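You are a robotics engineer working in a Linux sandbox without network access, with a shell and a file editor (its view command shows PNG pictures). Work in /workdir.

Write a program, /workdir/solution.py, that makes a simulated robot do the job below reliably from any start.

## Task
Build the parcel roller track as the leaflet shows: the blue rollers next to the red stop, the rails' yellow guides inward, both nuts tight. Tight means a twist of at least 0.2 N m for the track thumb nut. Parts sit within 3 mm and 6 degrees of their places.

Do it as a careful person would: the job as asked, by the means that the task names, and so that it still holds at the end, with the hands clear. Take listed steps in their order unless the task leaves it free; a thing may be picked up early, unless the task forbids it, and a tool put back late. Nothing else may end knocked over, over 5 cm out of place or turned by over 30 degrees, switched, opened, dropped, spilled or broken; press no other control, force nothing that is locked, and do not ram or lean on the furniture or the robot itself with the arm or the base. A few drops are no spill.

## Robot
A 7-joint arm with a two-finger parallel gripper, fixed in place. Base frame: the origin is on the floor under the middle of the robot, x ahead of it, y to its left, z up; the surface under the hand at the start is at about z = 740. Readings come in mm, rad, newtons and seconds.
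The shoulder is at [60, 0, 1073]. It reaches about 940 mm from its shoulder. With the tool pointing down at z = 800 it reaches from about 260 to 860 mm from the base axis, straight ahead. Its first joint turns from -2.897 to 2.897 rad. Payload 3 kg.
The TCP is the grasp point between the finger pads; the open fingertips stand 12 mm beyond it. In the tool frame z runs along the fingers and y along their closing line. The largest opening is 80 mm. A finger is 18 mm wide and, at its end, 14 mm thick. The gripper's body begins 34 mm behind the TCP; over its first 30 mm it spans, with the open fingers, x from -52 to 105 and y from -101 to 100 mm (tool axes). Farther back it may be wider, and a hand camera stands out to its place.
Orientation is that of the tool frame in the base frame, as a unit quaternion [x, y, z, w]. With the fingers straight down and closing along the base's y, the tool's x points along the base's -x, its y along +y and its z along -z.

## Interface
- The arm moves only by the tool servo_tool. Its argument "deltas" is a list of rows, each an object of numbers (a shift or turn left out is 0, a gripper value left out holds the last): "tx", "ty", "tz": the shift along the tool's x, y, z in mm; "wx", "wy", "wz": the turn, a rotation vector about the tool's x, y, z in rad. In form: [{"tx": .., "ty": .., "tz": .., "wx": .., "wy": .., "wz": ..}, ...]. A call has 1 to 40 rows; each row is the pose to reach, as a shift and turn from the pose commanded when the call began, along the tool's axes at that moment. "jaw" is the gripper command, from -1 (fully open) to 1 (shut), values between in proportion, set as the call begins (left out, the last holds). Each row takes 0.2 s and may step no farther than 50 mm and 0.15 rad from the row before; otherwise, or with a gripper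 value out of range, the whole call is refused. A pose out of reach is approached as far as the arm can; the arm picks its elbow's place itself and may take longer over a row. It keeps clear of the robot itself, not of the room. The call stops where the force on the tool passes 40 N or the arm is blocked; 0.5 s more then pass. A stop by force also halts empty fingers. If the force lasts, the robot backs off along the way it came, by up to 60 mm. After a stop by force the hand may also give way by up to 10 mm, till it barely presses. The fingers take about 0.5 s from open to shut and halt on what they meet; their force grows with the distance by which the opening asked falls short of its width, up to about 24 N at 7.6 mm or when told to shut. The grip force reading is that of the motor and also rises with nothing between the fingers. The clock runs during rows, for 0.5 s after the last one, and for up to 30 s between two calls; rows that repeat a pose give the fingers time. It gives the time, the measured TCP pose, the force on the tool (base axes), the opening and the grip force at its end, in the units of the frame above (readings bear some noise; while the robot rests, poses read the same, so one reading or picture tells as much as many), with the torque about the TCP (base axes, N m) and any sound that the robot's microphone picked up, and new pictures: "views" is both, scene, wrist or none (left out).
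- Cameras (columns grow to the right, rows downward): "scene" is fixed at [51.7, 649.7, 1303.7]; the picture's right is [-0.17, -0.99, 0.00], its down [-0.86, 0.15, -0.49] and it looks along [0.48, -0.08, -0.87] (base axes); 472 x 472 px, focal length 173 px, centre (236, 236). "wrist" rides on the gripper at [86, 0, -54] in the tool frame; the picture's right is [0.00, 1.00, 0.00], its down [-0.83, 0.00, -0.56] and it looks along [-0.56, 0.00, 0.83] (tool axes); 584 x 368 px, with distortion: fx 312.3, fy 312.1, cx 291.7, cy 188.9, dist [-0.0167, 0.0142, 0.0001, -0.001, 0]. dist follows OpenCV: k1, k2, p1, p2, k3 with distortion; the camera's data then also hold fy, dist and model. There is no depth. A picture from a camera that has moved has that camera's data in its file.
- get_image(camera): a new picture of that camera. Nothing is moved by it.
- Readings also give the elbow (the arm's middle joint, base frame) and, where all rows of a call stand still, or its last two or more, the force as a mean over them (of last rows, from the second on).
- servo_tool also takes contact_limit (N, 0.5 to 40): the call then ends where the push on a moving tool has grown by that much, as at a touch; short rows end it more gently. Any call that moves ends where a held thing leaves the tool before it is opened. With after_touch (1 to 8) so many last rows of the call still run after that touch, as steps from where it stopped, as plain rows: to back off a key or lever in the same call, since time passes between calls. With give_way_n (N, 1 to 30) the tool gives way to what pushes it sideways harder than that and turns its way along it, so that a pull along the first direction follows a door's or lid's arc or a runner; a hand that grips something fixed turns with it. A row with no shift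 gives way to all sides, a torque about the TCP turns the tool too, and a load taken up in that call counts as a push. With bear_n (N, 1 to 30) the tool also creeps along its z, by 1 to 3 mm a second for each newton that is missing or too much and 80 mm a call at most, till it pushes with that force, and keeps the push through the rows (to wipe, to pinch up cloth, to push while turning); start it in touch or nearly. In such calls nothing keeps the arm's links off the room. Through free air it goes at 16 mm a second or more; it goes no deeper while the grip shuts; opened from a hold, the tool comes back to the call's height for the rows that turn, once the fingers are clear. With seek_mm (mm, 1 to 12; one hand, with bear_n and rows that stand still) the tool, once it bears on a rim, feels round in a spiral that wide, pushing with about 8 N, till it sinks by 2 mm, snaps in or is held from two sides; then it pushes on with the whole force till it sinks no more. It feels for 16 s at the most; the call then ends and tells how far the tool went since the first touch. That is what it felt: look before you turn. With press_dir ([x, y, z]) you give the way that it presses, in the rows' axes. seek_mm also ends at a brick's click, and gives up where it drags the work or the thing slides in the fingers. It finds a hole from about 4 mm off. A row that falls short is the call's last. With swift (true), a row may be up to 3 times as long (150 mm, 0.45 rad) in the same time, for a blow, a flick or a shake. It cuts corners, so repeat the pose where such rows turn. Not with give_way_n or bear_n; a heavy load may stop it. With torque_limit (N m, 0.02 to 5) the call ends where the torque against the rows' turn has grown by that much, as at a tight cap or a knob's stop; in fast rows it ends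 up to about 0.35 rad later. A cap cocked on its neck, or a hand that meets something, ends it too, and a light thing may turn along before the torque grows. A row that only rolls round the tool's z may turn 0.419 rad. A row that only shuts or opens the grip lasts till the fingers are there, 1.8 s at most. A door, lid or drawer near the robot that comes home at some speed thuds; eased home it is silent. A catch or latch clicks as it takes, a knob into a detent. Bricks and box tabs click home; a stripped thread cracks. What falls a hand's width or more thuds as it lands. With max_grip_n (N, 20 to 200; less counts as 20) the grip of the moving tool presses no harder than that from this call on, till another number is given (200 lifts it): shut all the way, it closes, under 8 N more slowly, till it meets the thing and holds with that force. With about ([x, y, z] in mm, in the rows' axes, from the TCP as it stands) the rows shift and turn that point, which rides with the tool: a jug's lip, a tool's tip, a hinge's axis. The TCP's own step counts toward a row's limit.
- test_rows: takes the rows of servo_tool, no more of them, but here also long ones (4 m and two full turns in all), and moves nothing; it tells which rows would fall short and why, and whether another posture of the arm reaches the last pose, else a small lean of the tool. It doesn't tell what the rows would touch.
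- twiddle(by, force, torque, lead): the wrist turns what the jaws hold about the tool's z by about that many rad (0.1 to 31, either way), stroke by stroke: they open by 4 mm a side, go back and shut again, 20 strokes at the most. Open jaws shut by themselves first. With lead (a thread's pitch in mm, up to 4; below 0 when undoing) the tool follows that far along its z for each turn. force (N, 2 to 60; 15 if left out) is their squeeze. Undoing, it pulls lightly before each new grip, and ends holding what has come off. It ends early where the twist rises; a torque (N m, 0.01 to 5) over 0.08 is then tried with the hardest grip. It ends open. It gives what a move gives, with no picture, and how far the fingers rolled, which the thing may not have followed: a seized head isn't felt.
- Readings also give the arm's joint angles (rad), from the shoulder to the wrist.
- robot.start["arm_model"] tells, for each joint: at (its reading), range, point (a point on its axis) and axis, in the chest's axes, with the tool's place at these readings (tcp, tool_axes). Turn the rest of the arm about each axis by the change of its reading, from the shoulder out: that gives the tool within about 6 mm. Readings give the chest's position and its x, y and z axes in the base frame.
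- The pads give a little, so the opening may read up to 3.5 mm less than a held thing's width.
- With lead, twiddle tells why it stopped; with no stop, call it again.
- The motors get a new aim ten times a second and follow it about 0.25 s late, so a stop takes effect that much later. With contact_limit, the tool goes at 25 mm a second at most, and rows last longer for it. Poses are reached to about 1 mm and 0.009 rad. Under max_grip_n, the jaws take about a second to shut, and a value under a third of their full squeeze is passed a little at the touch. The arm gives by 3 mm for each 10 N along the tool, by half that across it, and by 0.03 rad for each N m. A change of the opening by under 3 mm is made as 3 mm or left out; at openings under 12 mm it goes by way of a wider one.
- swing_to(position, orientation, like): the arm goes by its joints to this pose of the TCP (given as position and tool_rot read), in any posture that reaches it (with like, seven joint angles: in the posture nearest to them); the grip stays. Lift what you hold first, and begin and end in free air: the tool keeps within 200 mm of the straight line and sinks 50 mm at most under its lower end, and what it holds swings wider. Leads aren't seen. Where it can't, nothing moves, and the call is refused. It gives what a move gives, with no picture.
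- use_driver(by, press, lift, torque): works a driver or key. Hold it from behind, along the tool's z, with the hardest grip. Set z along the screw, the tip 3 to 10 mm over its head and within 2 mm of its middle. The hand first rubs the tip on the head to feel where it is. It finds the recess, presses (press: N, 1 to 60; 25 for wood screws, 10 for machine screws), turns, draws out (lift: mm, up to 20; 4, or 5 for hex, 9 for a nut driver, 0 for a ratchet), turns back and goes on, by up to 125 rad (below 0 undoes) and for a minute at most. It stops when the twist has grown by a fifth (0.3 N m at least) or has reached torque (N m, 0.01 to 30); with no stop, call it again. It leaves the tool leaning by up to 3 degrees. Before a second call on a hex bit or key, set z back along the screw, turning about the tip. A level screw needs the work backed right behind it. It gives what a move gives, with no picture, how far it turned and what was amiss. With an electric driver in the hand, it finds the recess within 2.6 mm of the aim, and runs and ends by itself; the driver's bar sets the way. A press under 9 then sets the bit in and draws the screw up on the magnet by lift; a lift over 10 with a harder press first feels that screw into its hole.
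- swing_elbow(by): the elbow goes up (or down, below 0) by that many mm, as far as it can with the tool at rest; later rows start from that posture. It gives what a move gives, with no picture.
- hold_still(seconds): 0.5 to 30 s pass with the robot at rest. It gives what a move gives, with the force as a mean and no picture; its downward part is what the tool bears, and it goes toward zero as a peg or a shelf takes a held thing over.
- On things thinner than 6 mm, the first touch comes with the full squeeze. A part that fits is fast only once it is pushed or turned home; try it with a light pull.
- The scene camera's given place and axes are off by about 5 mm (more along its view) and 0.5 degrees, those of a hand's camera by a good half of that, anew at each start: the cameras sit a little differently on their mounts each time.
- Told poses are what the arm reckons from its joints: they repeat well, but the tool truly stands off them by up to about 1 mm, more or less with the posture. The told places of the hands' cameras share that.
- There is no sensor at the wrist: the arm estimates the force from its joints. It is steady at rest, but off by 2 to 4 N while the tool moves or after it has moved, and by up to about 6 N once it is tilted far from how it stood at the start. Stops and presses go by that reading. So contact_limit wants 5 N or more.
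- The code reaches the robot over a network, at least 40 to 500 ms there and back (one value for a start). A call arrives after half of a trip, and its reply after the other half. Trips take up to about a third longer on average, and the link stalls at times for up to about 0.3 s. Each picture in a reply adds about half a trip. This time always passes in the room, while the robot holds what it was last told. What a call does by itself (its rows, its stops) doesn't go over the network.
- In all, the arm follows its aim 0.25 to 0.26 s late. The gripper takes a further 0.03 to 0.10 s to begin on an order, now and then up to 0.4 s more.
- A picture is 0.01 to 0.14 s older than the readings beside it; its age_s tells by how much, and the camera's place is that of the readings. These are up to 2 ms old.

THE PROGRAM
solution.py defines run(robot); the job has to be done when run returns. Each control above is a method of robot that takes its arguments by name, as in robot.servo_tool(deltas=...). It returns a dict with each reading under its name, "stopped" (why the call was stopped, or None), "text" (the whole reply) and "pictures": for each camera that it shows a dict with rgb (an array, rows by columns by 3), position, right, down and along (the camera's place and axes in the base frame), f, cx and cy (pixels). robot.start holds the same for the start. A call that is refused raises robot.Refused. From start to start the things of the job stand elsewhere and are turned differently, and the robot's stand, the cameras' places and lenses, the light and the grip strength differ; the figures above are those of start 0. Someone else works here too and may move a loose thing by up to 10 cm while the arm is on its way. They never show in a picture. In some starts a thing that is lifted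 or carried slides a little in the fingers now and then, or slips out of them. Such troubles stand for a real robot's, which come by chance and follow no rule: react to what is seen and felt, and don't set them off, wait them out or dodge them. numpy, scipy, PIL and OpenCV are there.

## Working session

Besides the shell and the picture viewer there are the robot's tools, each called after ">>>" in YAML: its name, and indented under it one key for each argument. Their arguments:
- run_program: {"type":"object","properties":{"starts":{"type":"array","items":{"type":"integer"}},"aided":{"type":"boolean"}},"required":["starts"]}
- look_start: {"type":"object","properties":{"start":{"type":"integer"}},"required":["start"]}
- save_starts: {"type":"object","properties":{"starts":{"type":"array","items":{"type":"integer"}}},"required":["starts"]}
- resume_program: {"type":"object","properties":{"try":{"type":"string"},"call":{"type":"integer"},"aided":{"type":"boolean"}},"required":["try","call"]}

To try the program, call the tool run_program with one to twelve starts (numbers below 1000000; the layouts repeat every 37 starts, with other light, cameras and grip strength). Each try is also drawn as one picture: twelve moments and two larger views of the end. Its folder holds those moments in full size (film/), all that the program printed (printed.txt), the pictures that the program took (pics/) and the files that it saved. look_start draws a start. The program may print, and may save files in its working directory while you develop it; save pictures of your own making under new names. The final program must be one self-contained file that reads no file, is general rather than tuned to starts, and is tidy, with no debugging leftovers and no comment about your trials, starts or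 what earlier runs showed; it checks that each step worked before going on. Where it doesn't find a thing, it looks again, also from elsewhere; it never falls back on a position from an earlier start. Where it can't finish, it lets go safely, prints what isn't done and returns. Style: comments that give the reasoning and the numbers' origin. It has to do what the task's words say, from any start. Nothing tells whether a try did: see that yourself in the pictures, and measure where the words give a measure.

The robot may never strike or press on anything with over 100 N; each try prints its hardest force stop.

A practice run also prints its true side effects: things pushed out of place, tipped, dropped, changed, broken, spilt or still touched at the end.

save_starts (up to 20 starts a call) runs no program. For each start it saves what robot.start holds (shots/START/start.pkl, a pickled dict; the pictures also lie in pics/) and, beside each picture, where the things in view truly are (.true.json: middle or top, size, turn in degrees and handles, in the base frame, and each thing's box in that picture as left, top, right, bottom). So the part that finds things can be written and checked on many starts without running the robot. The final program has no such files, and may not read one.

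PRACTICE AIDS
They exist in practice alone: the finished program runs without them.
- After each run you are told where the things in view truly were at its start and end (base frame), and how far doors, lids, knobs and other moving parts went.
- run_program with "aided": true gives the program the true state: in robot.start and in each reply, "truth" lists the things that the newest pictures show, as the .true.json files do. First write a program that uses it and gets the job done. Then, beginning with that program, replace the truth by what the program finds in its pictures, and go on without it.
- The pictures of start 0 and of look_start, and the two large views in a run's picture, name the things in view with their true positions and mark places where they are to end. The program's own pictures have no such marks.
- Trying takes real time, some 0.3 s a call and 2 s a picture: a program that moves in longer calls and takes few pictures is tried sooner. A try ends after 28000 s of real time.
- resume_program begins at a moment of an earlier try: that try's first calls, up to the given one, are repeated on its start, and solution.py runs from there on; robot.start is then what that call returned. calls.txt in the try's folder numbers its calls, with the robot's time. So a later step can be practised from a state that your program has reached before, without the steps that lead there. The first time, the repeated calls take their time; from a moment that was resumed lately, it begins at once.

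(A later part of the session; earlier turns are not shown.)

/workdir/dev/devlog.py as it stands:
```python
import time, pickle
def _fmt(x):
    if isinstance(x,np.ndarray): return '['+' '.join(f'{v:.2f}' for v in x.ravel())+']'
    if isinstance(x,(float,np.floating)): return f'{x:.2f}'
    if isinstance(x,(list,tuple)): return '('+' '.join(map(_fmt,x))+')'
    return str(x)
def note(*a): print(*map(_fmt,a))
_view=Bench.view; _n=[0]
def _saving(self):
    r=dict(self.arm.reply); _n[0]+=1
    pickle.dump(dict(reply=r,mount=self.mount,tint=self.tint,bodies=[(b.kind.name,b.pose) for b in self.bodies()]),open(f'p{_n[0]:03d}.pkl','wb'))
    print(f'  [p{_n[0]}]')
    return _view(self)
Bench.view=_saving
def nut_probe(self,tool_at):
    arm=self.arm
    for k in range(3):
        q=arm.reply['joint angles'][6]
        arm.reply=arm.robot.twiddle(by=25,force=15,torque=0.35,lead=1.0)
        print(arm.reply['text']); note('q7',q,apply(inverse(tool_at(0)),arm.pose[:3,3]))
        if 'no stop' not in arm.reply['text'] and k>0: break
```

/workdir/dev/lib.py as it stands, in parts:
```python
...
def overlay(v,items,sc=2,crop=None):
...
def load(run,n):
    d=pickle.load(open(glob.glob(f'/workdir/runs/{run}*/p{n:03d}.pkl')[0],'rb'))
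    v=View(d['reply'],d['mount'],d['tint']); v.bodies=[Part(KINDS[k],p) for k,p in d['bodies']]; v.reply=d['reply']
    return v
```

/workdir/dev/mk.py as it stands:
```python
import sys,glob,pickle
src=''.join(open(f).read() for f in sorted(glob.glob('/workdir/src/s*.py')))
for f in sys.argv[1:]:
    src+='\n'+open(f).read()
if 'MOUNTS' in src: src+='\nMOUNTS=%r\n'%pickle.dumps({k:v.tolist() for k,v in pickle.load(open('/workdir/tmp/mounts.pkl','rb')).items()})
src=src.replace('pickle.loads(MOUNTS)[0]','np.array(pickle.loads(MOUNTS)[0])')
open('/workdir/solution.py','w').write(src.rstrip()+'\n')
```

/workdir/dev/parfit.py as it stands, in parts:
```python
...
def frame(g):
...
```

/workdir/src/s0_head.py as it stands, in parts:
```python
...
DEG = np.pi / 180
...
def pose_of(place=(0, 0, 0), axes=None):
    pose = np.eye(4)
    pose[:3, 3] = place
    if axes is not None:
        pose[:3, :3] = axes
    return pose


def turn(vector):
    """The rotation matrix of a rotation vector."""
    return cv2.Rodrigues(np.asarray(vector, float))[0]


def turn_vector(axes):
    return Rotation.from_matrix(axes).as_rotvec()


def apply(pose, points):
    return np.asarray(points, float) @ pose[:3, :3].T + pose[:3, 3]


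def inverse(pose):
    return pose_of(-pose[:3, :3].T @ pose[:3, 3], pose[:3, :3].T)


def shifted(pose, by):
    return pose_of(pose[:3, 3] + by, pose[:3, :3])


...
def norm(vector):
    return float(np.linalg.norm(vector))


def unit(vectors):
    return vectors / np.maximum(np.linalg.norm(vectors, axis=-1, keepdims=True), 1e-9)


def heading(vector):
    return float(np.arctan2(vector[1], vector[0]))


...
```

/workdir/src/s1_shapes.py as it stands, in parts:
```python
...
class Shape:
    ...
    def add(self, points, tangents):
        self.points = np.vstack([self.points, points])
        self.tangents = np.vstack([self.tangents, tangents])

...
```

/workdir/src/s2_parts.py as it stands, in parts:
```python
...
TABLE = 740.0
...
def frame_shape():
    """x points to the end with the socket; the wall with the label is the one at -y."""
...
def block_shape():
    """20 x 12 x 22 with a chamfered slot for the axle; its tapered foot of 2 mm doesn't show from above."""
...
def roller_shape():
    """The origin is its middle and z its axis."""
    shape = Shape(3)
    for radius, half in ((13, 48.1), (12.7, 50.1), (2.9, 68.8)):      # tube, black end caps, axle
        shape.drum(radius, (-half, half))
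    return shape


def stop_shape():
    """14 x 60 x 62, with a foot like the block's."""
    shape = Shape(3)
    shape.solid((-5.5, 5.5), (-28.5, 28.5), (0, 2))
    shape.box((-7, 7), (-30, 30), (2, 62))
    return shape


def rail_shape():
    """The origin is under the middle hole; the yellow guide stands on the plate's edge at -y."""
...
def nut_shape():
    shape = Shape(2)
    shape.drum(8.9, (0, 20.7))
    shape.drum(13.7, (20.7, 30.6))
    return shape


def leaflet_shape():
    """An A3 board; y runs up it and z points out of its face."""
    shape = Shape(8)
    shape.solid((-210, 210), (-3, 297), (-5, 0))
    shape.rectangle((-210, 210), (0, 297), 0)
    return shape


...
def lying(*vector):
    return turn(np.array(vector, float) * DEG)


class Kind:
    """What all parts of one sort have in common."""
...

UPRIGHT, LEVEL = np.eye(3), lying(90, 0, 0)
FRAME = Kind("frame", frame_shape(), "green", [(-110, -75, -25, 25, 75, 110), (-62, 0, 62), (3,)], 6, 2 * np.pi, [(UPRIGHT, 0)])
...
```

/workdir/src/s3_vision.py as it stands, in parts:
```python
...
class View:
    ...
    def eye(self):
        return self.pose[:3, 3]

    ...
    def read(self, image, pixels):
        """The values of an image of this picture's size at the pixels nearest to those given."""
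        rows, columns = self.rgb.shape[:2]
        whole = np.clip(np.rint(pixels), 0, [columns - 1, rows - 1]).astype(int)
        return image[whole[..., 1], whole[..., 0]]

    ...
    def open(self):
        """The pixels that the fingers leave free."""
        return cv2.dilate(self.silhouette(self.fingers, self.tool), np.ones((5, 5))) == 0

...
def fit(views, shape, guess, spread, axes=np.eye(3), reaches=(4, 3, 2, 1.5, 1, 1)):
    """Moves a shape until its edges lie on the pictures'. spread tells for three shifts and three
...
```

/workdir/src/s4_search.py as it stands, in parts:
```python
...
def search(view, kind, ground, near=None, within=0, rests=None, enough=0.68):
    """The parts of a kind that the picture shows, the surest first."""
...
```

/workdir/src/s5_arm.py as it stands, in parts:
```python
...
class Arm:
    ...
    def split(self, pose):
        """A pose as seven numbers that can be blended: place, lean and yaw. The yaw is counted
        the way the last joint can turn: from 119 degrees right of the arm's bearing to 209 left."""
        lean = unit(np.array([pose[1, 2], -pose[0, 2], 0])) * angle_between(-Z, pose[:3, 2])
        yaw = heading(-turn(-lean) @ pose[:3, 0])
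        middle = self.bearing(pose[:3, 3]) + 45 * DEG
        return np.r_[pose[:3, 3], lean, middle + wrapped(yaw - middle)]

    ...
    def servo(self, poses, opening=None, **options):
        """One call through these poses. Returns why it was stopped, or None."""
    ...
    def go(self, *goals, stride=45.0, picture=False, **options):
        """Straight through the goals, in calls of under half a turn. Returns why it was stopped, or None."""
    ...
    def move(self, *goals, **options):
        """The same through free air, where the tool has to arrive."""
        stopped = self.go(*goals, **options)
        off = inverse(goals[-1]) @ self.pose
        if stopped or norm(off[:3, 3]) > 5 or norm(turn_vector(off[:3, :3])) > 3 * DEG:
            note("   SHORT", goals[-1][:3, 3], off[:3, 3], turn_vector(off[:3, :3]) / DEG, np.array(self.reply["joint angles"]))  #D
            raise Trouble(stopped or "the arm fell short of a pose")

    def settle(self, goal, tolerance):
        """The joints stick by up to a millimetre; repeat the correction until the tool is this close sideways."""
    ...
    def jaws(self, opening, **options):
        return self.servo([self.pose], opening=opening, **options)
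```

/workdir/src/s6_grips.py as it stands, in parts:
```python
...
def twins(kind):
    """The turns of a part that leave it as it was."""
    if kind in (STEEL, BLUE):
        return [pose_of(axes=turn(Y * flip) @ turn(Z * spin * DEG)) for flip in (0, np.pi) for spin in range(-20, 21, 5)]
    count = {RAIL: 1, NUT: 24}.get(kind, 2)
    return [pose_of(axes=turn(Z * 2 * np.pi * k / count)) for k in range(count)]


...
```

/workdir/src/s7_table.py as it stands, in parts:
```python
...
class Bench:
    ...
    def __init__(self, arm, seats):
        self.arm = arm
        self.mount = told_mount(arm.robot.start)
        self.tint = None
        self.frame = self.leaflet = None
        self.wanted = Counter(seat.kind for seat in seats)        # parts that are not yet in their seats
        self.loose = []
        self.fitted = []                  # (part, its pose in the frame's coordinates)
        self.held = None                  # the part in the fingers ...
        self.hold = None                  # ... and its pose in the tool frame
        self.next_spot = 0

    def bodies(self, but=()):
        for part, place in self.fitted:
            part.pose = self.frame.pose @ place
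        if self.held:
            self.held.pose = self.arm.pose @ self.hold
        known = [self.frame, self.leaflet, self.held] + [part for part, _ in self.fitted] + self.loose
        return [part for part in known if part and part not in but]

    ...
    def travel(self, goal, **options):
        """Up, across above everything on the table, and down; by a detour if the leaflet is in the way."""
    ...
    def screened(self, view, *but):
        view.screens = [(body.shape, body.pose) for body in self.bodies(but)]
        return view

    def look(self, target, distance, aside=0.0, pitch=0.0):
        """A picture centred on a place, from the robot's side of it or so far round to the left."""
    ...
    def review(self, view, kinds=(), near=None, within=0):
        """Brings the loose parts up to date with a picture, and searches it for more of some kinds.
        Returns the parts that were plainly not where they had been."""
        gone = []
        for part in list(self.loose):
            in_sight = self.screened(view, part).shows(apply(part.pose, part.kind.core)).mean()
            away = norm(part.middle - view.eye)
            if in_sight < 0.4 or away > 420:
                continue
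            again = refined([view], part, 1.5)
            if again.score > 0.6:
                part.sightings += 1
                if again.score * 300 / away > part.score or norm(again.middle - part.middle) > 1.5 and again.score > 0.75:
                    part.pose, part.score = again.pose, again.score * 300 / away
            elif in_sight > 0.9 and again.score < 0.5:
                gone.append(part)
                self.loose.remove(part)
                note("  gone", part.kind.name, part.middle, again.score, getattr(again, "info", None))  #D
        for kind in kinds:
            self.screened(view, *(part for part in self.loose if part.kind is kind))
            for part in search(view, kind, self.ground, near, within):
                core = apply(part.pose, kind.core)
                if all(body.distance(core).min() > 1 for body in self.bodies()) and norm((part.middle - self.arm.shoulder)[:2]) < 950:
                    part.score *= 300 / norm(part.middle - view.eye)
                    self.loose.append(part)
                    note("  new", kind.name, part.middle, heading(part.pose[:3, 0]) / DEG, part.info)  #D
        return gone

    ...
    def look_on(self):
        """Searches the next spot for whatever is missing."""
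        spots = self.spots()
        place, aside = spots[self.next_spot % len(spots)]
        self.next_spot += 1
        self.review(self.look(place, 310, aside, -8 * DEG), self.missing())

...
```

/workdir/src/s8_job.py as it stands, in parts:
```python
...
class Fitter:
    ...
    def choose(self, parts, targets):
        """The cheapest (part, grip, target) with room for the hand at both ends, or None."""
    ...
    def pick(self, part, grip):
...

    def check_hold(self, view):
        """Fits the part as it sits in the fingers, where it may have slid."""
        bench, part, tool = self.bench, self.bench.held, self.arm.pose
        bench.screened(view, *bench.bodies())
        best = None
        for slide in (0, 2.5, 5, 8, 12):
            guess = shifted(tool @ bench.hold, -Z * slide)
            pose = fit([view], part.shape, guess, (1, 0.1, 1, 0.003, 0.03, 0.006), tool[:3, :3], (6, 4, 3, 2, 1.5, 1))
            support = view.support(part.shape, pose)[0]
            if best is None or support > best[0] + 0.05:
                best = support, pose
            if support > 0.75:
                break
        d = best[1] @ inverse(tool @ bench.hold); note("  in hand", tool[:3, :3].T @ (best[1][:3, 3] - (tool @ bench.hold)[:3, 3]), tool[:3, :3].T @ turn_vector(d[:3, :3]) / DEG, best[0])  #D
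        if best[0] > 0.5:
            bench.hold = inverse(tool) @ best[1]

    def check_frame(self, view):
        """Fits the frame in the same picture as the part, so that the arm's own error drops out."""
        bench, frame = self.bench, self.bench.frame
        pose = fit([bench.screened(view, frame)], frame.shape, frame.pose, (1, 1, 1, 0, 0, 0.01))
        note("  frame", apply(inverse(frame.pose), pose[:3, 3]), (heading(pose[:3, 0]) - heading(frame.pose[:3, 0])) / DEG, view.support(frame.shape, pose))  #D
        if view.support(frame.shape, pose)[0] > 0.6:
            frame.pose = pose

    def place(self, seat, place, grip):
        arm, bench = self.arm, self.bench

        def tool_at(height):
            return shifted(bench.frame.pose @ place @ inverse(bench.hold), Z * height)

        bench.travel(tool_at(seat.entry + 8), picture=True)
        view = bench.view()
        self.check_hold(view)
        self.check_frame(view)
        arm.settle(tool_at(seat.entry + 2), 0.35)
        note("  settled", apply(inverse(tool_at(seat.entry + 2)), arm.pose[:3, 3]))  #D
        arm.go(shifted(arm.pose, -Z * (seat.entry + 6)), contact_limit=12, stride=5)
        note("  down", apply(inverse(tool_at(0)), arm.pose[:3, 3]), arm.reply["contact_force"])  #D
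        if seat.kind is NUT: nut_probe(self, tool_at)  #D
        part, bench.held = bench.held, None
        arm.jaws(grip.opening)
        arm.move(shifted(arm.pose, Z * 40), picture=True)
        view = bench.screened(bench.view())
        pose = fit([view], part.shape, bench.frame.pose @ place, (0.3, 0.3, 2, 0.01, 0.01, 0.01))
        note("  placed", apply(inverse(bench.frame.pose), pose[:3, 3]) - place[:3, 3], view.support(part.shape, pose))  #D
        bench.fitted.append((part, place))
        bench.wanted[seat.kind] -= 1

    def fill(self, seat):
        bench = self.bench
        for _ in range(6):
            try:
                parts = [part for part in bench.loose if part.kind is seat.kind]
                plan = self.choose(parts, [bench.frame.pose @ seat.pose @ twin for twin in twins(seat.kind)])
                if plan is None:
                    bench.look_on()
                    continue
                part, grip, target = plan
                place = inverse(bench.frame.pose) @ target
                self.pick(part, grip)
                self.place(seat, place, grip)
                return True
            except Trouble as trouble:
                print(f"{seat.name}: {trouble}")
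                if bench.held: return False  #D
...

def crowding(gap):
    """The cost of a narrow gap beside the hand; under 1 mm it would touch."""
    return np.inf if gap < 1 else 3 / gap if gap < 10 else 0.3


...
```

View /workdir/tmp/m.png

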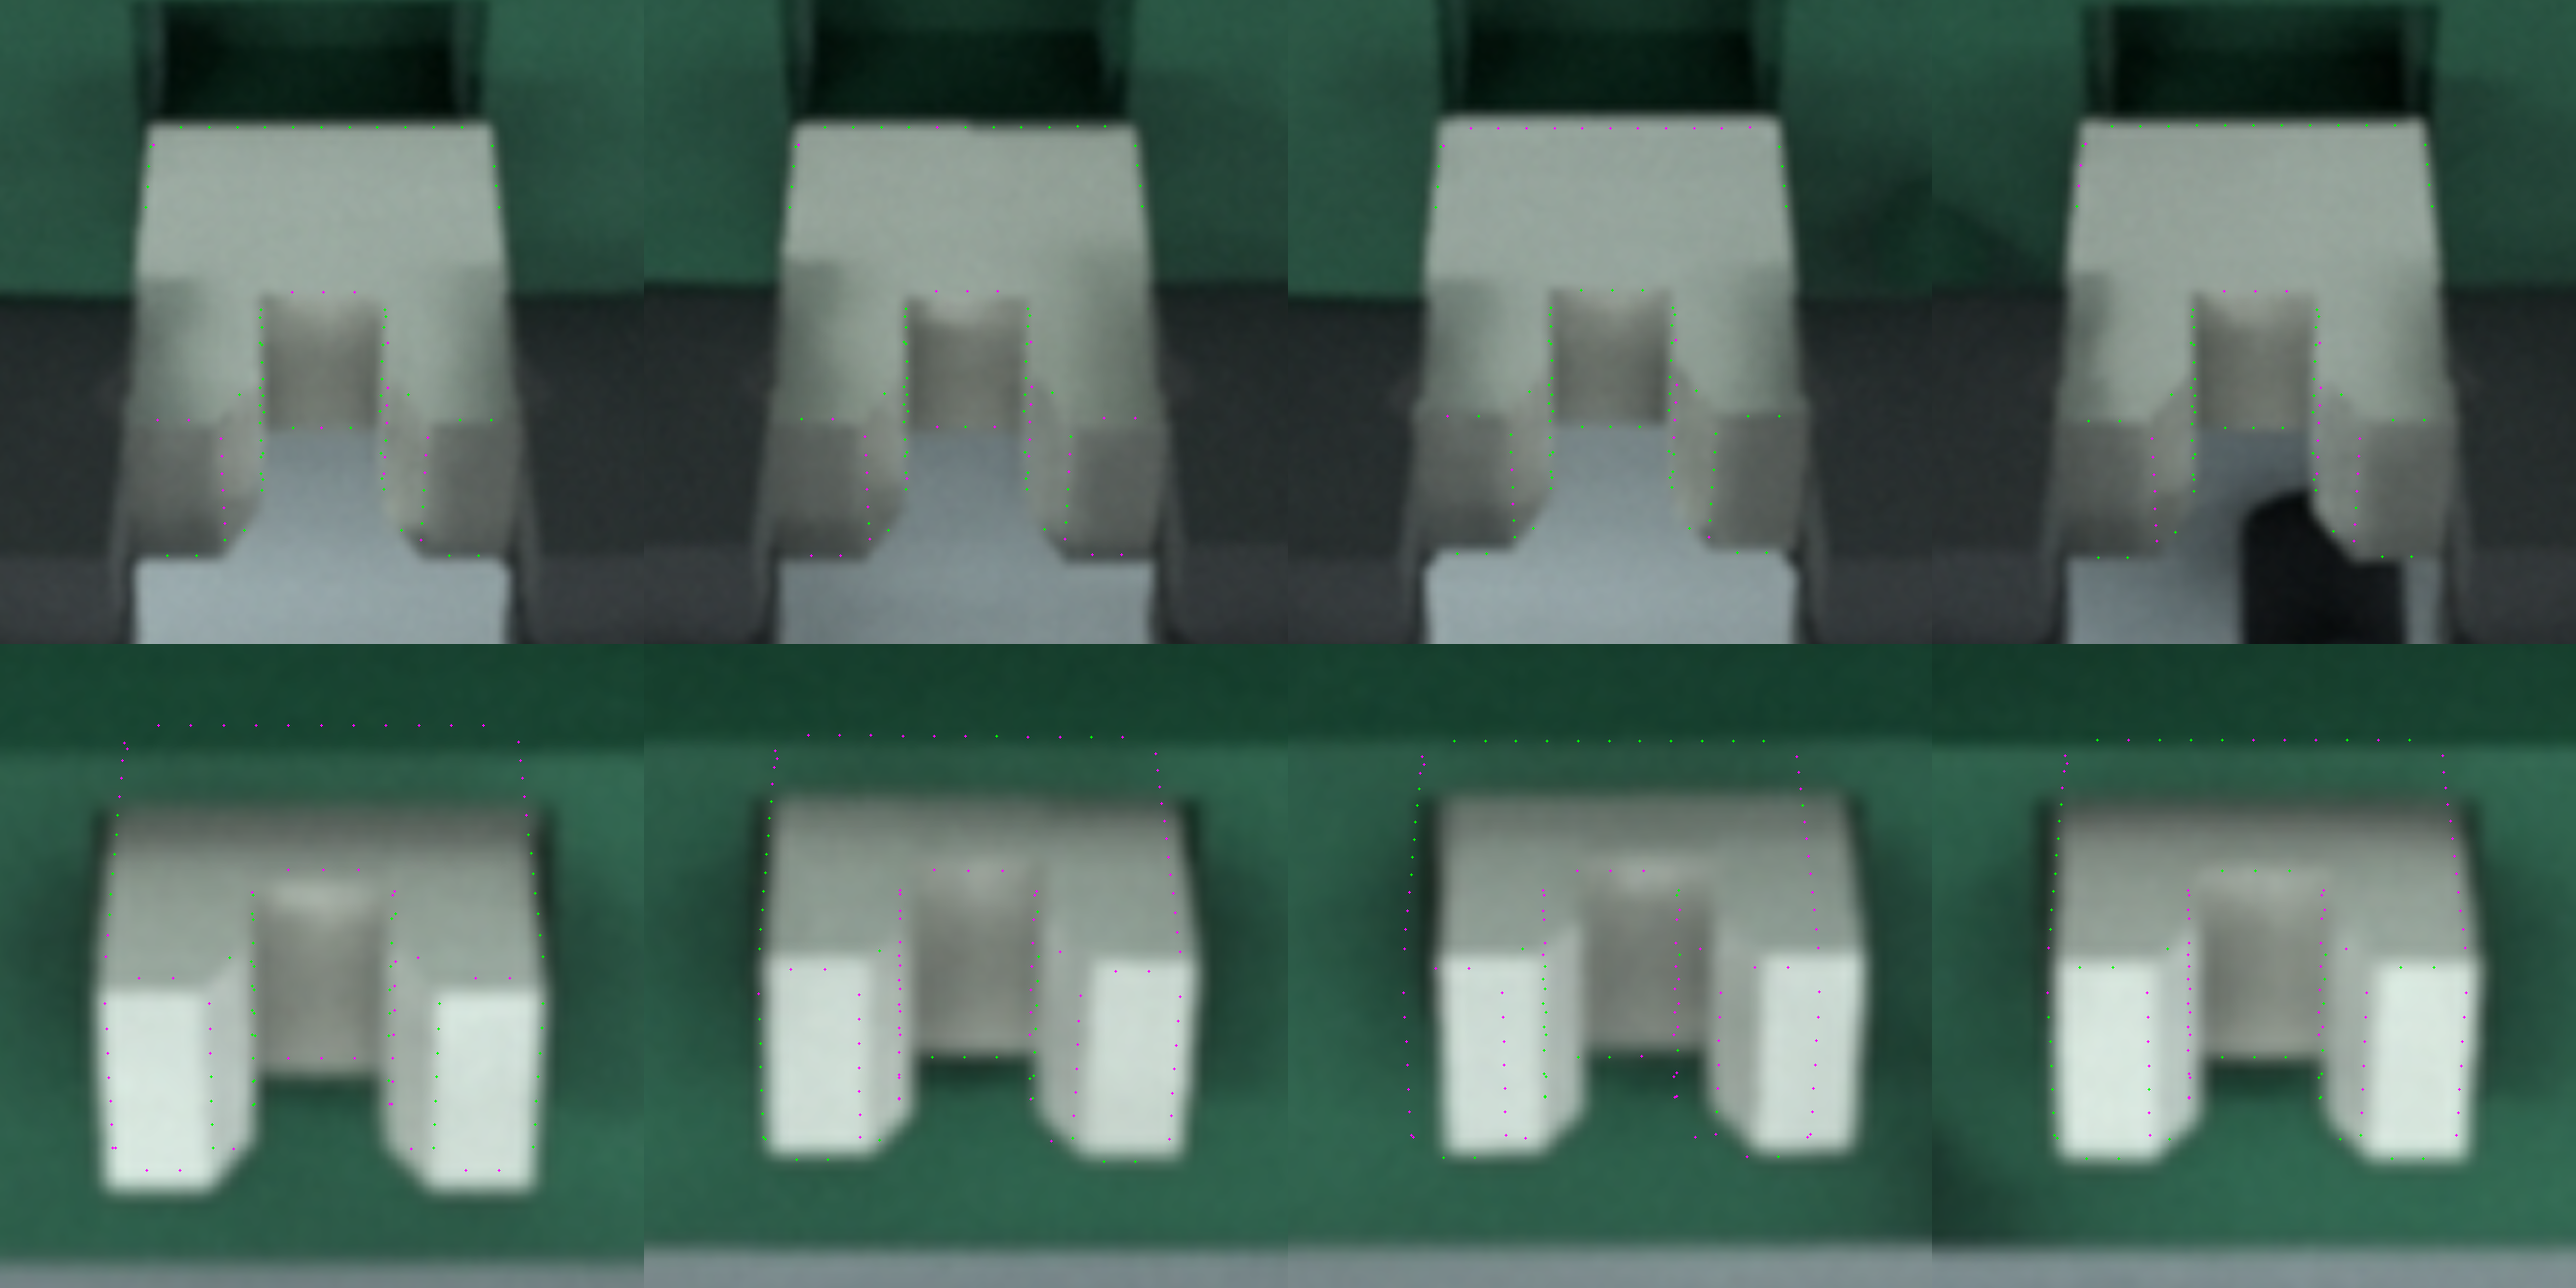

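```bash
cd /workdir; python - <<'E'
p='src/s2_parts.py'; s=open(p).read()
a=s.index('UPRIGHT, LEVEL =')
s=s[:a]+'''UPRIGHT, LEVEL, SIDEWAYS, UPENDED = np.eye(3), lying(90, 0, 0), lying(0, 90, 0), lying(180, 0, 0)
FRAME = Kind("frame", frame_shape(), "green", [(-110, -75, -25, 25, 75, 110), (-62, 0, 62), (3,)], 6, 2 * np.pi, [(UPRIGHT, 0)])
BLOCK = Kind("block", block_shape(), "cream", [(-7, 7), (-3, 3), (5, 11, 18)], 1.5, np.pi, [(UPRIGHT, 0), (LEVEL, 0), (SIDEWAYS, 0), (UPENDED, 0)])
STEEL = Kind("steel roller", roller_shape(), "steel", [(-5, 5), (-5, 5), (-36, -12, 12, 36)], 3, np.pi, [(LEVEL, 6.1), (LEVEL, 0)])
BLUE = Kind("blue roller", STEEL.shape, "blue", [(-5, 5), (-5, 5), (-36, -12, 12, 36)], 3, np.pi, [(LEVEL, 6.1), (LEVEL, 0)])
STOP = Kind("stop", stop_shape(), "red", [(-3, 3), (-23, 23), (9, 32, 55)], 2.5, np.pi, [(UPRIGHT, 0), (SIDEWAYS, 0)])
RAIL = Kind("rail", rail_shape(), "yellow", [range(-120, 121, 30), (-23,), (18,)], 3, 2 * np.pi, [(UPRIGHT, 0)])
LEAFLET = Kind("leaflet", leaflet_shape(), "paper", [(-195, -10, 10, 195), (15, 55, 95, 135), (-1,)], 8, 2 * np.pi, [(lying(60, 0, 0), 0)])
NUT = Kind("nut", nut_shape(), "black", [(-4, 4), (-4, 4), (6, 16, 26)], 1.5, 0, [(UPRIGHT, 0), (lying(77, 0, 0), 0), (UPENDED, 0)])


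'''
open(p,'w').write(s)

p='src/s7_table.py'; s=open(p).read()
s=s.replace('''        self.next_spot = 0

''','''        self.next_spot = 0
        self.tumbled = set()              # kinds of which one has fallen, and may lie any way up

''',1)
s=s.replace("for part in search(view, kind, self.ground, near, within):","for part in search(view, kind, self.ground, near, within, kind.rests if kind in self.tumbled else None):")
s=s.replace('''note("  new", kind.name, part.middle, heading(part.pose[:3, 0]) / DEG, part.info)''','''note("  new", kind.name, part.middle, heading(part.pose[:3, 0]) / DEG, "up", part.pose[2, :3], part.info)''')
open(p,'w').write(s)

p='src/s8_job.py'; s=open(p).read()
a=s.index('    def check_hold(self, view):'); b=s.index('    def check_frame(self, view):')
s=s[:a]+'''    def check_hold(self, view):
        """Fits the part as it sits in the fingers, where it may have slid."""
        bench, part, tool = self.bench, self.bench.held, self.arm.pose
        bench.screened(view, *bench.bodies())
        best = None
        for slide in (0, 2.5, 5, 8, 12):
            guess = shifted(tool @ bench.hold, -Z * slide)
            pose = fit([view], part.shape, guess, (1, 0.1, 1, 0.003, 0.03, 0.006), tool[:3, :3], (6, 4, 3, 2, 1.5, 1))
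            support = view.support(part.shape, pose)[0]
            if best is None or support > best[0] + 0.05:
                best = support, pose
            if support > 0.75:
                break
        was = tool @ bench.hold
        ray = unit(apply(was, part.kind.middle) - view.eye)
        shift = apply(best[1], part.kind.middle) - apply(was, part.kind.middle)
        d = best[1] @ inverse(was); note("  in hand", tool[:3, :3].T @ shift, "across", tool[:3, :3].T @ (shift - ray * (ray @ shift)), tool[:3, :3].T @ turn_vector(d[:3, :3]) / DEG, best[0], view.support(part.shape, was)[0])  #D
        if best[0] > 0.5:
            if norm(shift - ray * (ray @ shift)) < 1.2:
                bench.hold = inverse(tool) @ shifted(best[1], -ray * (ray @ shift))
            else:
                bench.hold = inverse(tool) @ best[1]

'''+s[b:]
a=s.index('    def place(self, seat, place, grip):'); b=s.index('def crowding(gap):')
s=s[:a]+'''    def place(self, seat, place, grip):
        arm, bench = self.arm, self.bench

        def tool_at(height):
            return shifted(bench.frame.pose @ place @ inverse(bench.hold), Z * height)

        def sink(height, **options):
            return arm.go(shifted(arm.pose, Z * (tool_at(height)[2, 3] - arm.pose[2, 3])), stride=5, **options)

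        bench.travel(tool_at(seat.entry + 8), picture=True, stride=25)
        view = bench.view()
        self.check_hold(view)
        self.check_frame(view)
        arm.settle(tool_at(seat.entry + 2), 0.35)
        note("  settled", apply(inverse(tool_at(seat.entry + 2)), arm.pose[:3, 3]), np.array(arm.reply["contact_force"]))  #D
        if sink(2.5, contact_limit=10):
            note("  blocked", apply(inverse(tool_at(0)), arm.pose[:3, 3]), np.array(arm.reply["contact_force"]))  #D
            arm.go(arm.pose, picture=True); bench.view()  #D
            arm.servo([arm.pose] * 5, bear_n=10, seek_mm=3)
            note("  seek", apply(inverse(tool_at(0)), arm.pose[:3, 3]), np.array(arm.reply["contact_force"]), arm.reply["text"].split("\\n")[:2])  #D
        else:
            sink(-2)
        note("  down", apply(inverse(tool_at(0)), arm.pose[:3, 3]), np.array(arm.reply["contact_force"]))  #D
        if seat.kind is NUT: nut_probe(self, tool_at)  #D
        part, bench.held = bench.held, None
        bench.fitted.append((part, place))
        bench.wanted[seat.kind] -= 1
        arm.jaws(grip.opening)
        arm.move(shifted(arm.pose, Z * 40), picture=True)
        view = bench.screened(bench.view(), part)
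        pose = fit([view], part.shape, bench.frame.pose @ place, (1, 1, 0.1, 0.01, 0.01, 0.01))
        note("  placed", apply(inverse(bench.frame.pose), pose[:3, 3]) - place[:3, 3], view.support(part.shape, pose))  #D

    def recover(self):
        arm, bench = self.arm, self.bench
        if bench.held and arm.width < 2:
            where = apply(arm.pose @ bench.hold, bench.held.kind.middle)
            kind = bench.held.kind
            note("  DROP", kind.name, where, apply(inverse(bench.frame.pose), where))  #D
            bench.tumbled.add(kind)
            bench.held = None
            where[2] = TABLE + 10
            for aside in (0, 70):
                bench.review(bench.look(where, 240, aside * DEG, -10 * DEG), [kind])

    def fill(self, seat):
        bench = self.bench
        for _ in range(6):
            try:
                parts = [part for part in bench.loose if part.kind is seat.kind]
                plan = self.choose(parts, [bench.frame.pose @ seat.pose @ twin for twin in twins(seat.kind)])
                if plan is None:
                    if parts: break  #D
                    bench.look_on()
                    continue
                part, grip, target = plan
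                place = inverse(bench.frame.pose) @ target
                self.pick(part, grip)
                self.place(seat, place, grip)
                return True
            except Trouble as trouble:
                print(f"{seat.name}: {trouble}", self.arm.width)
                self.recover()
                if bench.held: return False  #D
        print("NOT DONE", seat.name)  #D
        return True


'''+s[b:]
open(p,'w').write(s)
E
python dev/mk.py dev/devlog.py
```

```text
(no output)
```

>>> run_program:
  starts: [0]

```text
start 0: the program ran to its end; ended at 217 s after 118 calls; force stops 0; side effects: track block is still touched; picture: runs/016_start0/film.png
truly, at the start (base frame, mm): track frame middle [350.0, 570.0, 769.0], turned -43.0 degrees; bearing block middle [310.0, 284.0, 751.0], turned -42.0 degrees; bearing block middle [383.0, 243.0, 751.0], turned -43.0 degrees; bearing block middle [546.0, 221.0, 751.0], turned -63.0 degrees; bearing block middle [335.0, 368.0, 751.0], turned -68.0 degrees; bearing block middle [414.0, 321.0, 751.0], turned -24.0 degrees; bearing block middle [403.0, 211.0, 751.0], turned -54.0 degrees; bearing block middle [505.0, 432.0, 751.0], turned -35.0 degrees; bearing block middle [532.0, 394.0, 751.0], turned -53.0 degrees; bearing block middle [565.0, 427.0, 751.0], turned -65.0 degrees; bearing block middle [429.0, 370.0, 751.0], turned -38.0 degrees; steel roller middle [124.0, 719.0, 759.0], turned 40.0 degrees; steel roller middle [167.0, 755.0, 759.0], turned 40.0 degrees; steel roller middle [253.0, 827.0, 759.0], turned 40.0 degrees; blue brake roller middle [81.0, 683.0, 759.0], turned 40.0 degrees; blue brake roller middle [210.0, 791.0, 759.0], turned 40.0 degrees
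truly, at the end (base frame, mm): track frame middle [350.0, 570.0, 769.0], turned -43.0 degrees; bearing block middle [394.0, 617.0, 771.0], turned -43.0 degrees; bearing block middle [335.0, 368.0, 751.0], turned -68.0 degrees; bearing block middle [431.0, 583.0, 771.0], turned -43.0 degrees; bearing block middle [321.0, 685.0, 771.0], turned -43.0 degrees; bearing block middle [468.0, 548.0, 773.0], turned -41.0 degrees; bearing block middle [469.0, 549.0, 798.0], turned -43.0 degrees; steel roller middle [124.0, 719.0, 759.0], turned 40.0 degrees; steel roller middle [167.0, 755.0, 759.0], turned 40.0 degrees; steel roller middle [253.0, 827.0, 759.0], turned 40.0 degrees; blue brake roller middle [81.0, 683.0, 759.0], turned 40.0 degrees; blue brake roller middle [210.0, 791.0, 759.0], turned 40.0 degrees; guide rail middle [180.0, 449.0, 751.0], turned -52.0 degrees; guide rail middle [237.0, 500.0, 751.0], turned -45.0 degrees; red end stop middle [522.0, 339.0, 771.0], turned 49.0 degrees; track thumb nut middle [529.0, 625.0, 756.0], turned -31.0 degrees
] -0.08 (0.76 162)
  settled [-0.38 -0.45 3.27] [0.80 -0.20 -0.20]
  down [-0.14 -0.43 -0.03] [-3.30 -3.00 12.00]
  [p26]
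  placed [-0.26 0.87 0.25] (0.96 97)
block at -100 in the far wall 146.30 33
  plan cost 1.39 [504.87 431.84 751.33] width 20 lean 0.00 yaws (11 -23) room 8.12
  [p27]
  hover [-0.02 -0.25 0.00] 2.11 ()
  shut 19.50 24.10 [-0.24 -0.50 4.50]
  [p28]
  in hand [0.15 0.01 -0.62] across [-0.24 0.02 -0.33] [0.06 0.43 0.17] 0.75 0.27
  frame [1.50 -0.20 -0.21] 0.07 (0.91 98)
  settled [-0.38 -0.52 0.06] [1.50 1.50 -0.20]
   stop: stopped in row 2: the force on the tool changed by as much as was asked; the commanded pose now lies on the row's line, as far along as the tool got ()
  blocked [-0.26 0.35 -8.54] [-1.30 0.90 1.50]
  [p29]
   stop: stopped in row 5: it sank and bears again, or is held from two sides; the commanded pose is now the measured one ()
  seek [1.53 0.96 -1.47] [0.00 1.00 0.20] (time_s: 175.3 position: [320.4, 684.0, 782.5])
  down [1.53 0.96 -1.47] [0.00 1.00 0.20]
  [p30]
  placed [-1.03 0.29 0.23] (0.96 97)
block at 100 in the far wall 177.30 35
  plan cost 1.40 [532.41 393.83 751.33] width 20 lean 0.00 yaws (-4 -7) room 6.61
  [p31]
  hover [-0.05 0.12 0.00] 1.92 ()
  shut 19.50 23.70 [0.22 -0.02 0.70]
   stop: stopped in row 13: the held thing left the tool; the commanded pose is now the measured one ()
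   SHORT [467.61 547.24 803.18] [-0.75 -0.11 -2.62] [-0.11 0.21 -0.07] [0.61 0.81 0.37 1.64 -0.39 0.77 0.34]
block at 100 in the far wall: stopped in row 13: the held thing left the tool; the commanded pose is now the measured one 0.0
  DROP block [468.29 547.84 791.83] [100.09 64.69 51.95]
  [p32]
  new block [360.12 640.89 781.33] 136.28 up [0.00 0.00 1.00] (0.75 0.82 0.00 1.00)
  [p33]
  gone block [360.12 640.89 781.33] 0.45 (0.72 0.50 0.19 0.81)
  new block [436.00 576.99 781.33] 135.26 up [0.00 0.00 1.00] (0.70 0.83 0.00 1.00)
  plan cost 2.39 [436.00 576.99 781.33] width 20 lean 0.00 yaws (-12 -7) room 2.12
  [p34]
  gone block [436.00 576.99 781.33] 0.13 (0.31 0.33 0.17 1.00)
  hover [0.00 0.00 0.00] 0 GONE
  [p35]
block at 100 in the far wall: the part is no longer where it was 80.1
  plan cost 1.79 [429.98 369.74 751.33] width 20 lean 0.00 yaws (7 -7) room 3.62
  [p36]
  hover [-0.63 -0.02 0.00] 1.95 ()
  shut 19.20 23.40 [-0.43 -0.11 0.10]
   SHORT [468.05 547.71 803.78] [-1.79 0.12 -9.32] [0.05 -0.16 -0.22] [0.63 0.79 0.35 1.64 -0.36 0.78 0.32]
block at 100 in the far wall: the arm fell short of a pose 19.5
```

```bash
cd /workdir; sed -n 36,75p runs/016_start0/printed.txt | cut -c1-220; sed -n 1,200p runs/016_start0/calls.txt | awk '{printf "%s:%s ",$1,$2}'
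```

```text
  [p13]
  [p14]
  new block [402.61 209.94 751.33] 126.09 up [0.00 0.00 1.00] (0.74 1.00 0.00 1.00)
survey 8 Counter({'block': 10, 'steel roller': 3, 'nut': 2, 'rail': 2, 'blue roller': 2, 'stop': 1})
block at 0 in the far wall 57.00 24
  plan cost 0.95 [310.54 283.66 751.33] width 20 lean 0.00 yaws (1 -15) room 15.00
  [p15]
  hover [0.25 -0.26 0.00] 2.07 ()
  shut 19.20 23.70 [0.88 -0.53 -0.40]
  [p16]
  in hand [0.64 -0.10 -0.75] across [-0.11 -0.09 -0.14] [0.13 2.69 0.01] 0.69 0.58
  frame [-0.23 -0.26 0.10] 0.01 (0.98 177)
  settled [0.25 0.16 0.55] [2.00 0.10 0.30]
  down [0.29 -0.19 -0.25] [0.10 -0.70 2.70]
  [p17]
  placed [0.63 0.16 0.17] (0.90 97)
block at -50 in the far wall 79.30 25
  plan cost 0.97 [545.84 219.34 751.33] width 20 lean 0.00 yaws (3 -19) room 10.00
  [p18]
  hover [0.30 1.31 0.00] 1.94 ()
  shut 19.20 24.60 [-0.08 0.69 -0.10]
   stop: stopped in row 6: the held thing left the tool; the commanded pose is now the measured one ()
   SHORT [357.60 651.45 804.37] [155.80 -368.44 -36.42] [0.37 0.35 16.59] [0.17 0.39 0.37 2.25 -0.28 0.54 0.23]
block at -50 in the far wall: stopped in row 6: the held thing left the tool; the commanded pose is now the measured one 0.0
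  DROP block [518.00 284.76 824.73] [318.47 -92.19 84.47]
  [p19]
  new block [557.00 278.31 746.00] 102.25 up [0.00 1.00 0.00] (0.77 1.00 0.00 1.00)
  [p20]
  plan cost 1.01 [565.73 426.82 751.33] width 20 lean 0.00 yaws (-14 -19) room 15.00
  [p21]
  hover [-0.19 -0.47 0.00] 2.06 ()
  shut 19.20 23.90 [-0.40 -0.24 -0.10]
  [p22]
  in hand [1.29 0.02 -0.81] across [0.11 0.03 0.14] [0.01 0.80 0.21] 0.83 0.70
  frame [-0.05 0.00 -0.20] 0.10 (0.69 152)
  settled [-0.14 -0.18 -0.79] [0.40 -0.80 -0.40]
  down [0.08 0.18 0.11] [0.20 -1.90 4.70]
  [p23]
  placed [0.00 0.50 0.22] (0.97 97)
block at 50 in the far wall 117.80 31
1:2.4 2:7.1 3:9.7 4:12.6 5:15.4 6:20.5 7:24.1 8:27.8 9:32.6 10:40.2 11:44.1 12:49.5 13:53.1 14:57.0 15:61.5 16:62.9 17:64.1 18:65.1 19:69.7 20:70.7 21:71.4 22:72.2 23:73.0 24:73.7 25:74.5 26:75.3 27:76.3 28:77.0 29:78.3 30:79.3 31:82.8 32:84.0 33:85.2 34:86.2 35:87.9 36:89.2 37:93.8 38:99.5 39:101.0 40:101.8 41:102.5 42:103.3 43:104.5 44:105.5 45:109.9 46:110.8 47:111.6 48:112.3 49:113.1 50:114.3 51:115.1 52:116.8 53:117.8 54:121.0 55:123.1 56:123.9 57:124.7 58:125.5 59:126.2 60:127.0 61:127.8 62:128.6 63:129.3 64:130.6 65:131.8 66:135.8 67:136.8 68:137.6 69:138.3 70:139.1 71:139.9 72:140.7 73:141.5 74:142.3 75:143.3 76:144.1 77:145.3 78:146.3 79:148.9 80:150.8 81:151.6 82:152.4 83:153.2 84:153.9 85:154.7 86:155.5 87:156.3 88:157.1 89:158.3 90:159.6 91:163.9 92:164.9 93:165.7 94:166.5 95:167.2 96:168.0 97:168.8 98:169.6 99:170.3 100:171.6 101:172.6 102:175.3 103:176.3 104:177.3 105:180.5 106:182.4 107:183.6 108:184.6 109:188.0 110:189.5 111:194.2 112:201.4 113:204.5 114:209.7 115:211.2 116:212.4 117:213.4 118:216.8 
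```

```bash
cd /workdir; cat > tmp/t7.py <<'E'
exec(open('dev/lib.py').read())
np.set_printoptions(precision=2,suppress=True,linewidth=160)
F0=pose_of((350.1,570.4,740),turn(Z*-43.22*DEG))
for run,ns in (('015',(16,17,19,20,22,23,25,26)),('016',(16,17,22,23,25,26,28,29,30))):
  for n in ns:
    v=load(run,n); v.screens=[(b.shape,b.pose) for b in v.bodies[1:]]
    out=[]
    for sp in ((1,1,1,0,0,.01),(1,1,0,0,0,0),(1,1,1,.01,.01,.01)):
        P=fit([v],FRAME.shape,F0,sp); t=apply(inverse(F0),v.tool[:3,3])*(1,1,0)+(0,0,30)
        out+=[apply(inverse(F0)@P,t)-t,turn_vector(F0[:3,:3].T@P[:3,:3])/DEG,round(v.support(FRAME.shape,P)[0],2)]
    print(run,n,t.round(),*out)
v=load('016',28); v.screens=[(b.shape,b.pose) for b in v.bodies[1:]]; P=fit([v],FRAME.shape,F0,(1,1,1,0,0,.01))
cv2.imwrite('tmp/m.png',overlay(v,[(FRAME.shape,P)],3))
E
python tmp/t7.py
```

```text
015 16 [-50.  64.  30.] [ 0.15  0.08 -0.23] [ 0.    0.   -0.04] 0.71 [ 0.21 -0.12  0.  ] [0. 0. 0.] 0.74 [ 1.06  0.43 -0.65] [ 0.05 -0.07 -0.08] 0.76
015 17 [-49.  64.  30.] [0.03 0.21 0.46] [ 0.    0.   -0.03] 0.78 [0.7  0.54 0.  ] [0. 0. 0.] 0.68 [ 0.52  0.7  -0.23] [ 0.08 -0.25 -0.21] 0.8
015 19 [50. 65. 30.] [0.51 0.13 0.1 ] [ 0.    0.   -0.08] 0.77 [0.5  0.23 0.  ] [0. 0. 0.] 0.76 [0.55 0.1  0.13] [ 0.1  -0.01 -0.07] 0.74
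015 20 [51. 65. 30.] [ 0.03 -0.02 -0.01] [0.   0.   0.08] 0.82 [ 0.11 -0.07  0.  ] [0. 0. 0.] 0.8 [ 0.09 -0.04 -0.01] [ 0.11 -0.04  0.06] 0.8
015 22 [-100.   64.   30.] [ 1.39  0.33 -0.31] [ 0.    0.   -0.05] 0.81 [-0.07  0.05  0.  ] [0. 0. 0.] 0.69 [ 0.49  1.16 -1.35] [-0.21 -0.77 -0.65] 0.77
015 23 [-99.  65.  30.] [ 1.16  0.06 -0.67] [0.   0.   0.01] 0.78 [ 1.37 -0.37  0.  ] [0. 0. 0.] 0.69 [ 1.12  0.11 -0.76] [ 0.08 -0.09 -0.05] 0.78
015 25 [100.  64.  30.] [ 0.01 -0.15  0.52] [ 0.    0.   -0.07] 0.7 [0.11 0.34 0.  ] [0. 0. 0.] 0.69 [ 0.04 -0.17  0.56] [-0.1  -0.1  -0.15] 0.73
015 26 [100.  65.  30.] [ 0.03  0.16 -0.27] [0.   0.   0.04] 0.71 [ 0.   -0.06  0.  ] [0. 0. 0.] 0.71 [ 0.05  0.06 -0.11] [-0.04 -0.15 -0.06] 0.71
016 16 [ 0. 64. 30.] [-0.04 -0.04  0.27] [ 0.    0.   -0.17] 0.98 [-0.15  0.2   0.  ] [0. 0. 0.] 0.77 [-0.03 -0.04  0.27] [-0.02  0.01 -0.17] 0.98
016 17 [ 0. 62. 30.] [ 0.17 -0.14  0.3 ] [ 0.    0.   -0.22] 0.87 [0.09 0.09 0.  ] [0. 0. 0.] 0.67 [ 0.25 -0.13  0.28] [ 0.02  0.07 -0.16] 0.84
016 22 [-50.  64.  30.] [-0.2   0.03  0.06] [ 0.    0.   -0.07] 0.69 [-0.21  0.06  0.  ] [0. 0. 0.] 0.68 [ 0.63  0.3  -0.29] [ 0.05 -0.24 -0.27] 0.74
016 23 [-50.  65.  30.] [0.33 0.22 0.18] [ 0.    0.   -0.12] 0.7 [0.69 0.32 0.  ] [0. 0. 0.] 0.72 [ 0.7   0.59 -0.36] [ 0.27 -0.19 -0.25] 0.81
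016 25 [50. 64. 30.] [0.08 0.01 0.09] [ 0.    0.   -0.15] 0.76 [0.02 0.12 0.  ] [0. 0. 0.] 0.78 [ 0.18 -0.02  0.11] [ 0.16  0.07 -0.08] 0.78
016 26 [51. 64. 30.] [-0.32  0.21  0.59] [ 0.    0.   -0.13] 0.82 [-0.05  0.68  0.  ] [0. 0. 0.] 0.71 [-0.29  0.17  0.62] [ 0.15 -0.07 -0.17] 0.8
016 28 [-99.  65.  30.] [ 1.49  0.07 -0.12] [ 0.    0.   -0.08] 0.91 [ 1.56 -0.08  0.  ] [0. 0. 0.] 0.85 [ 1.46  0.11 -0.17] [-0.01 -0.02 -0.09] 0.91
016 29 [-99.  64.  30.] [ 1.38  0.1  -0.04] [ 0.    0.   -0.12] 0.8 [ 1.42 -0.01  0.  ] [0. 0. 0.] 0.77 [ 0.22  1.11 -1.13] [-0.16 -0.84 -0.89] 0.86
016 30 [-100.   63.   30.] [1.54 0.29 0.18] [ 0.    0.   -0.13] 0.76 [1.55 0.32 0.  ] [0. 0. 0.] 0.77 [1.49 0.34 0.12] [ 0.01 -0.06 -0.18] 0.79
```

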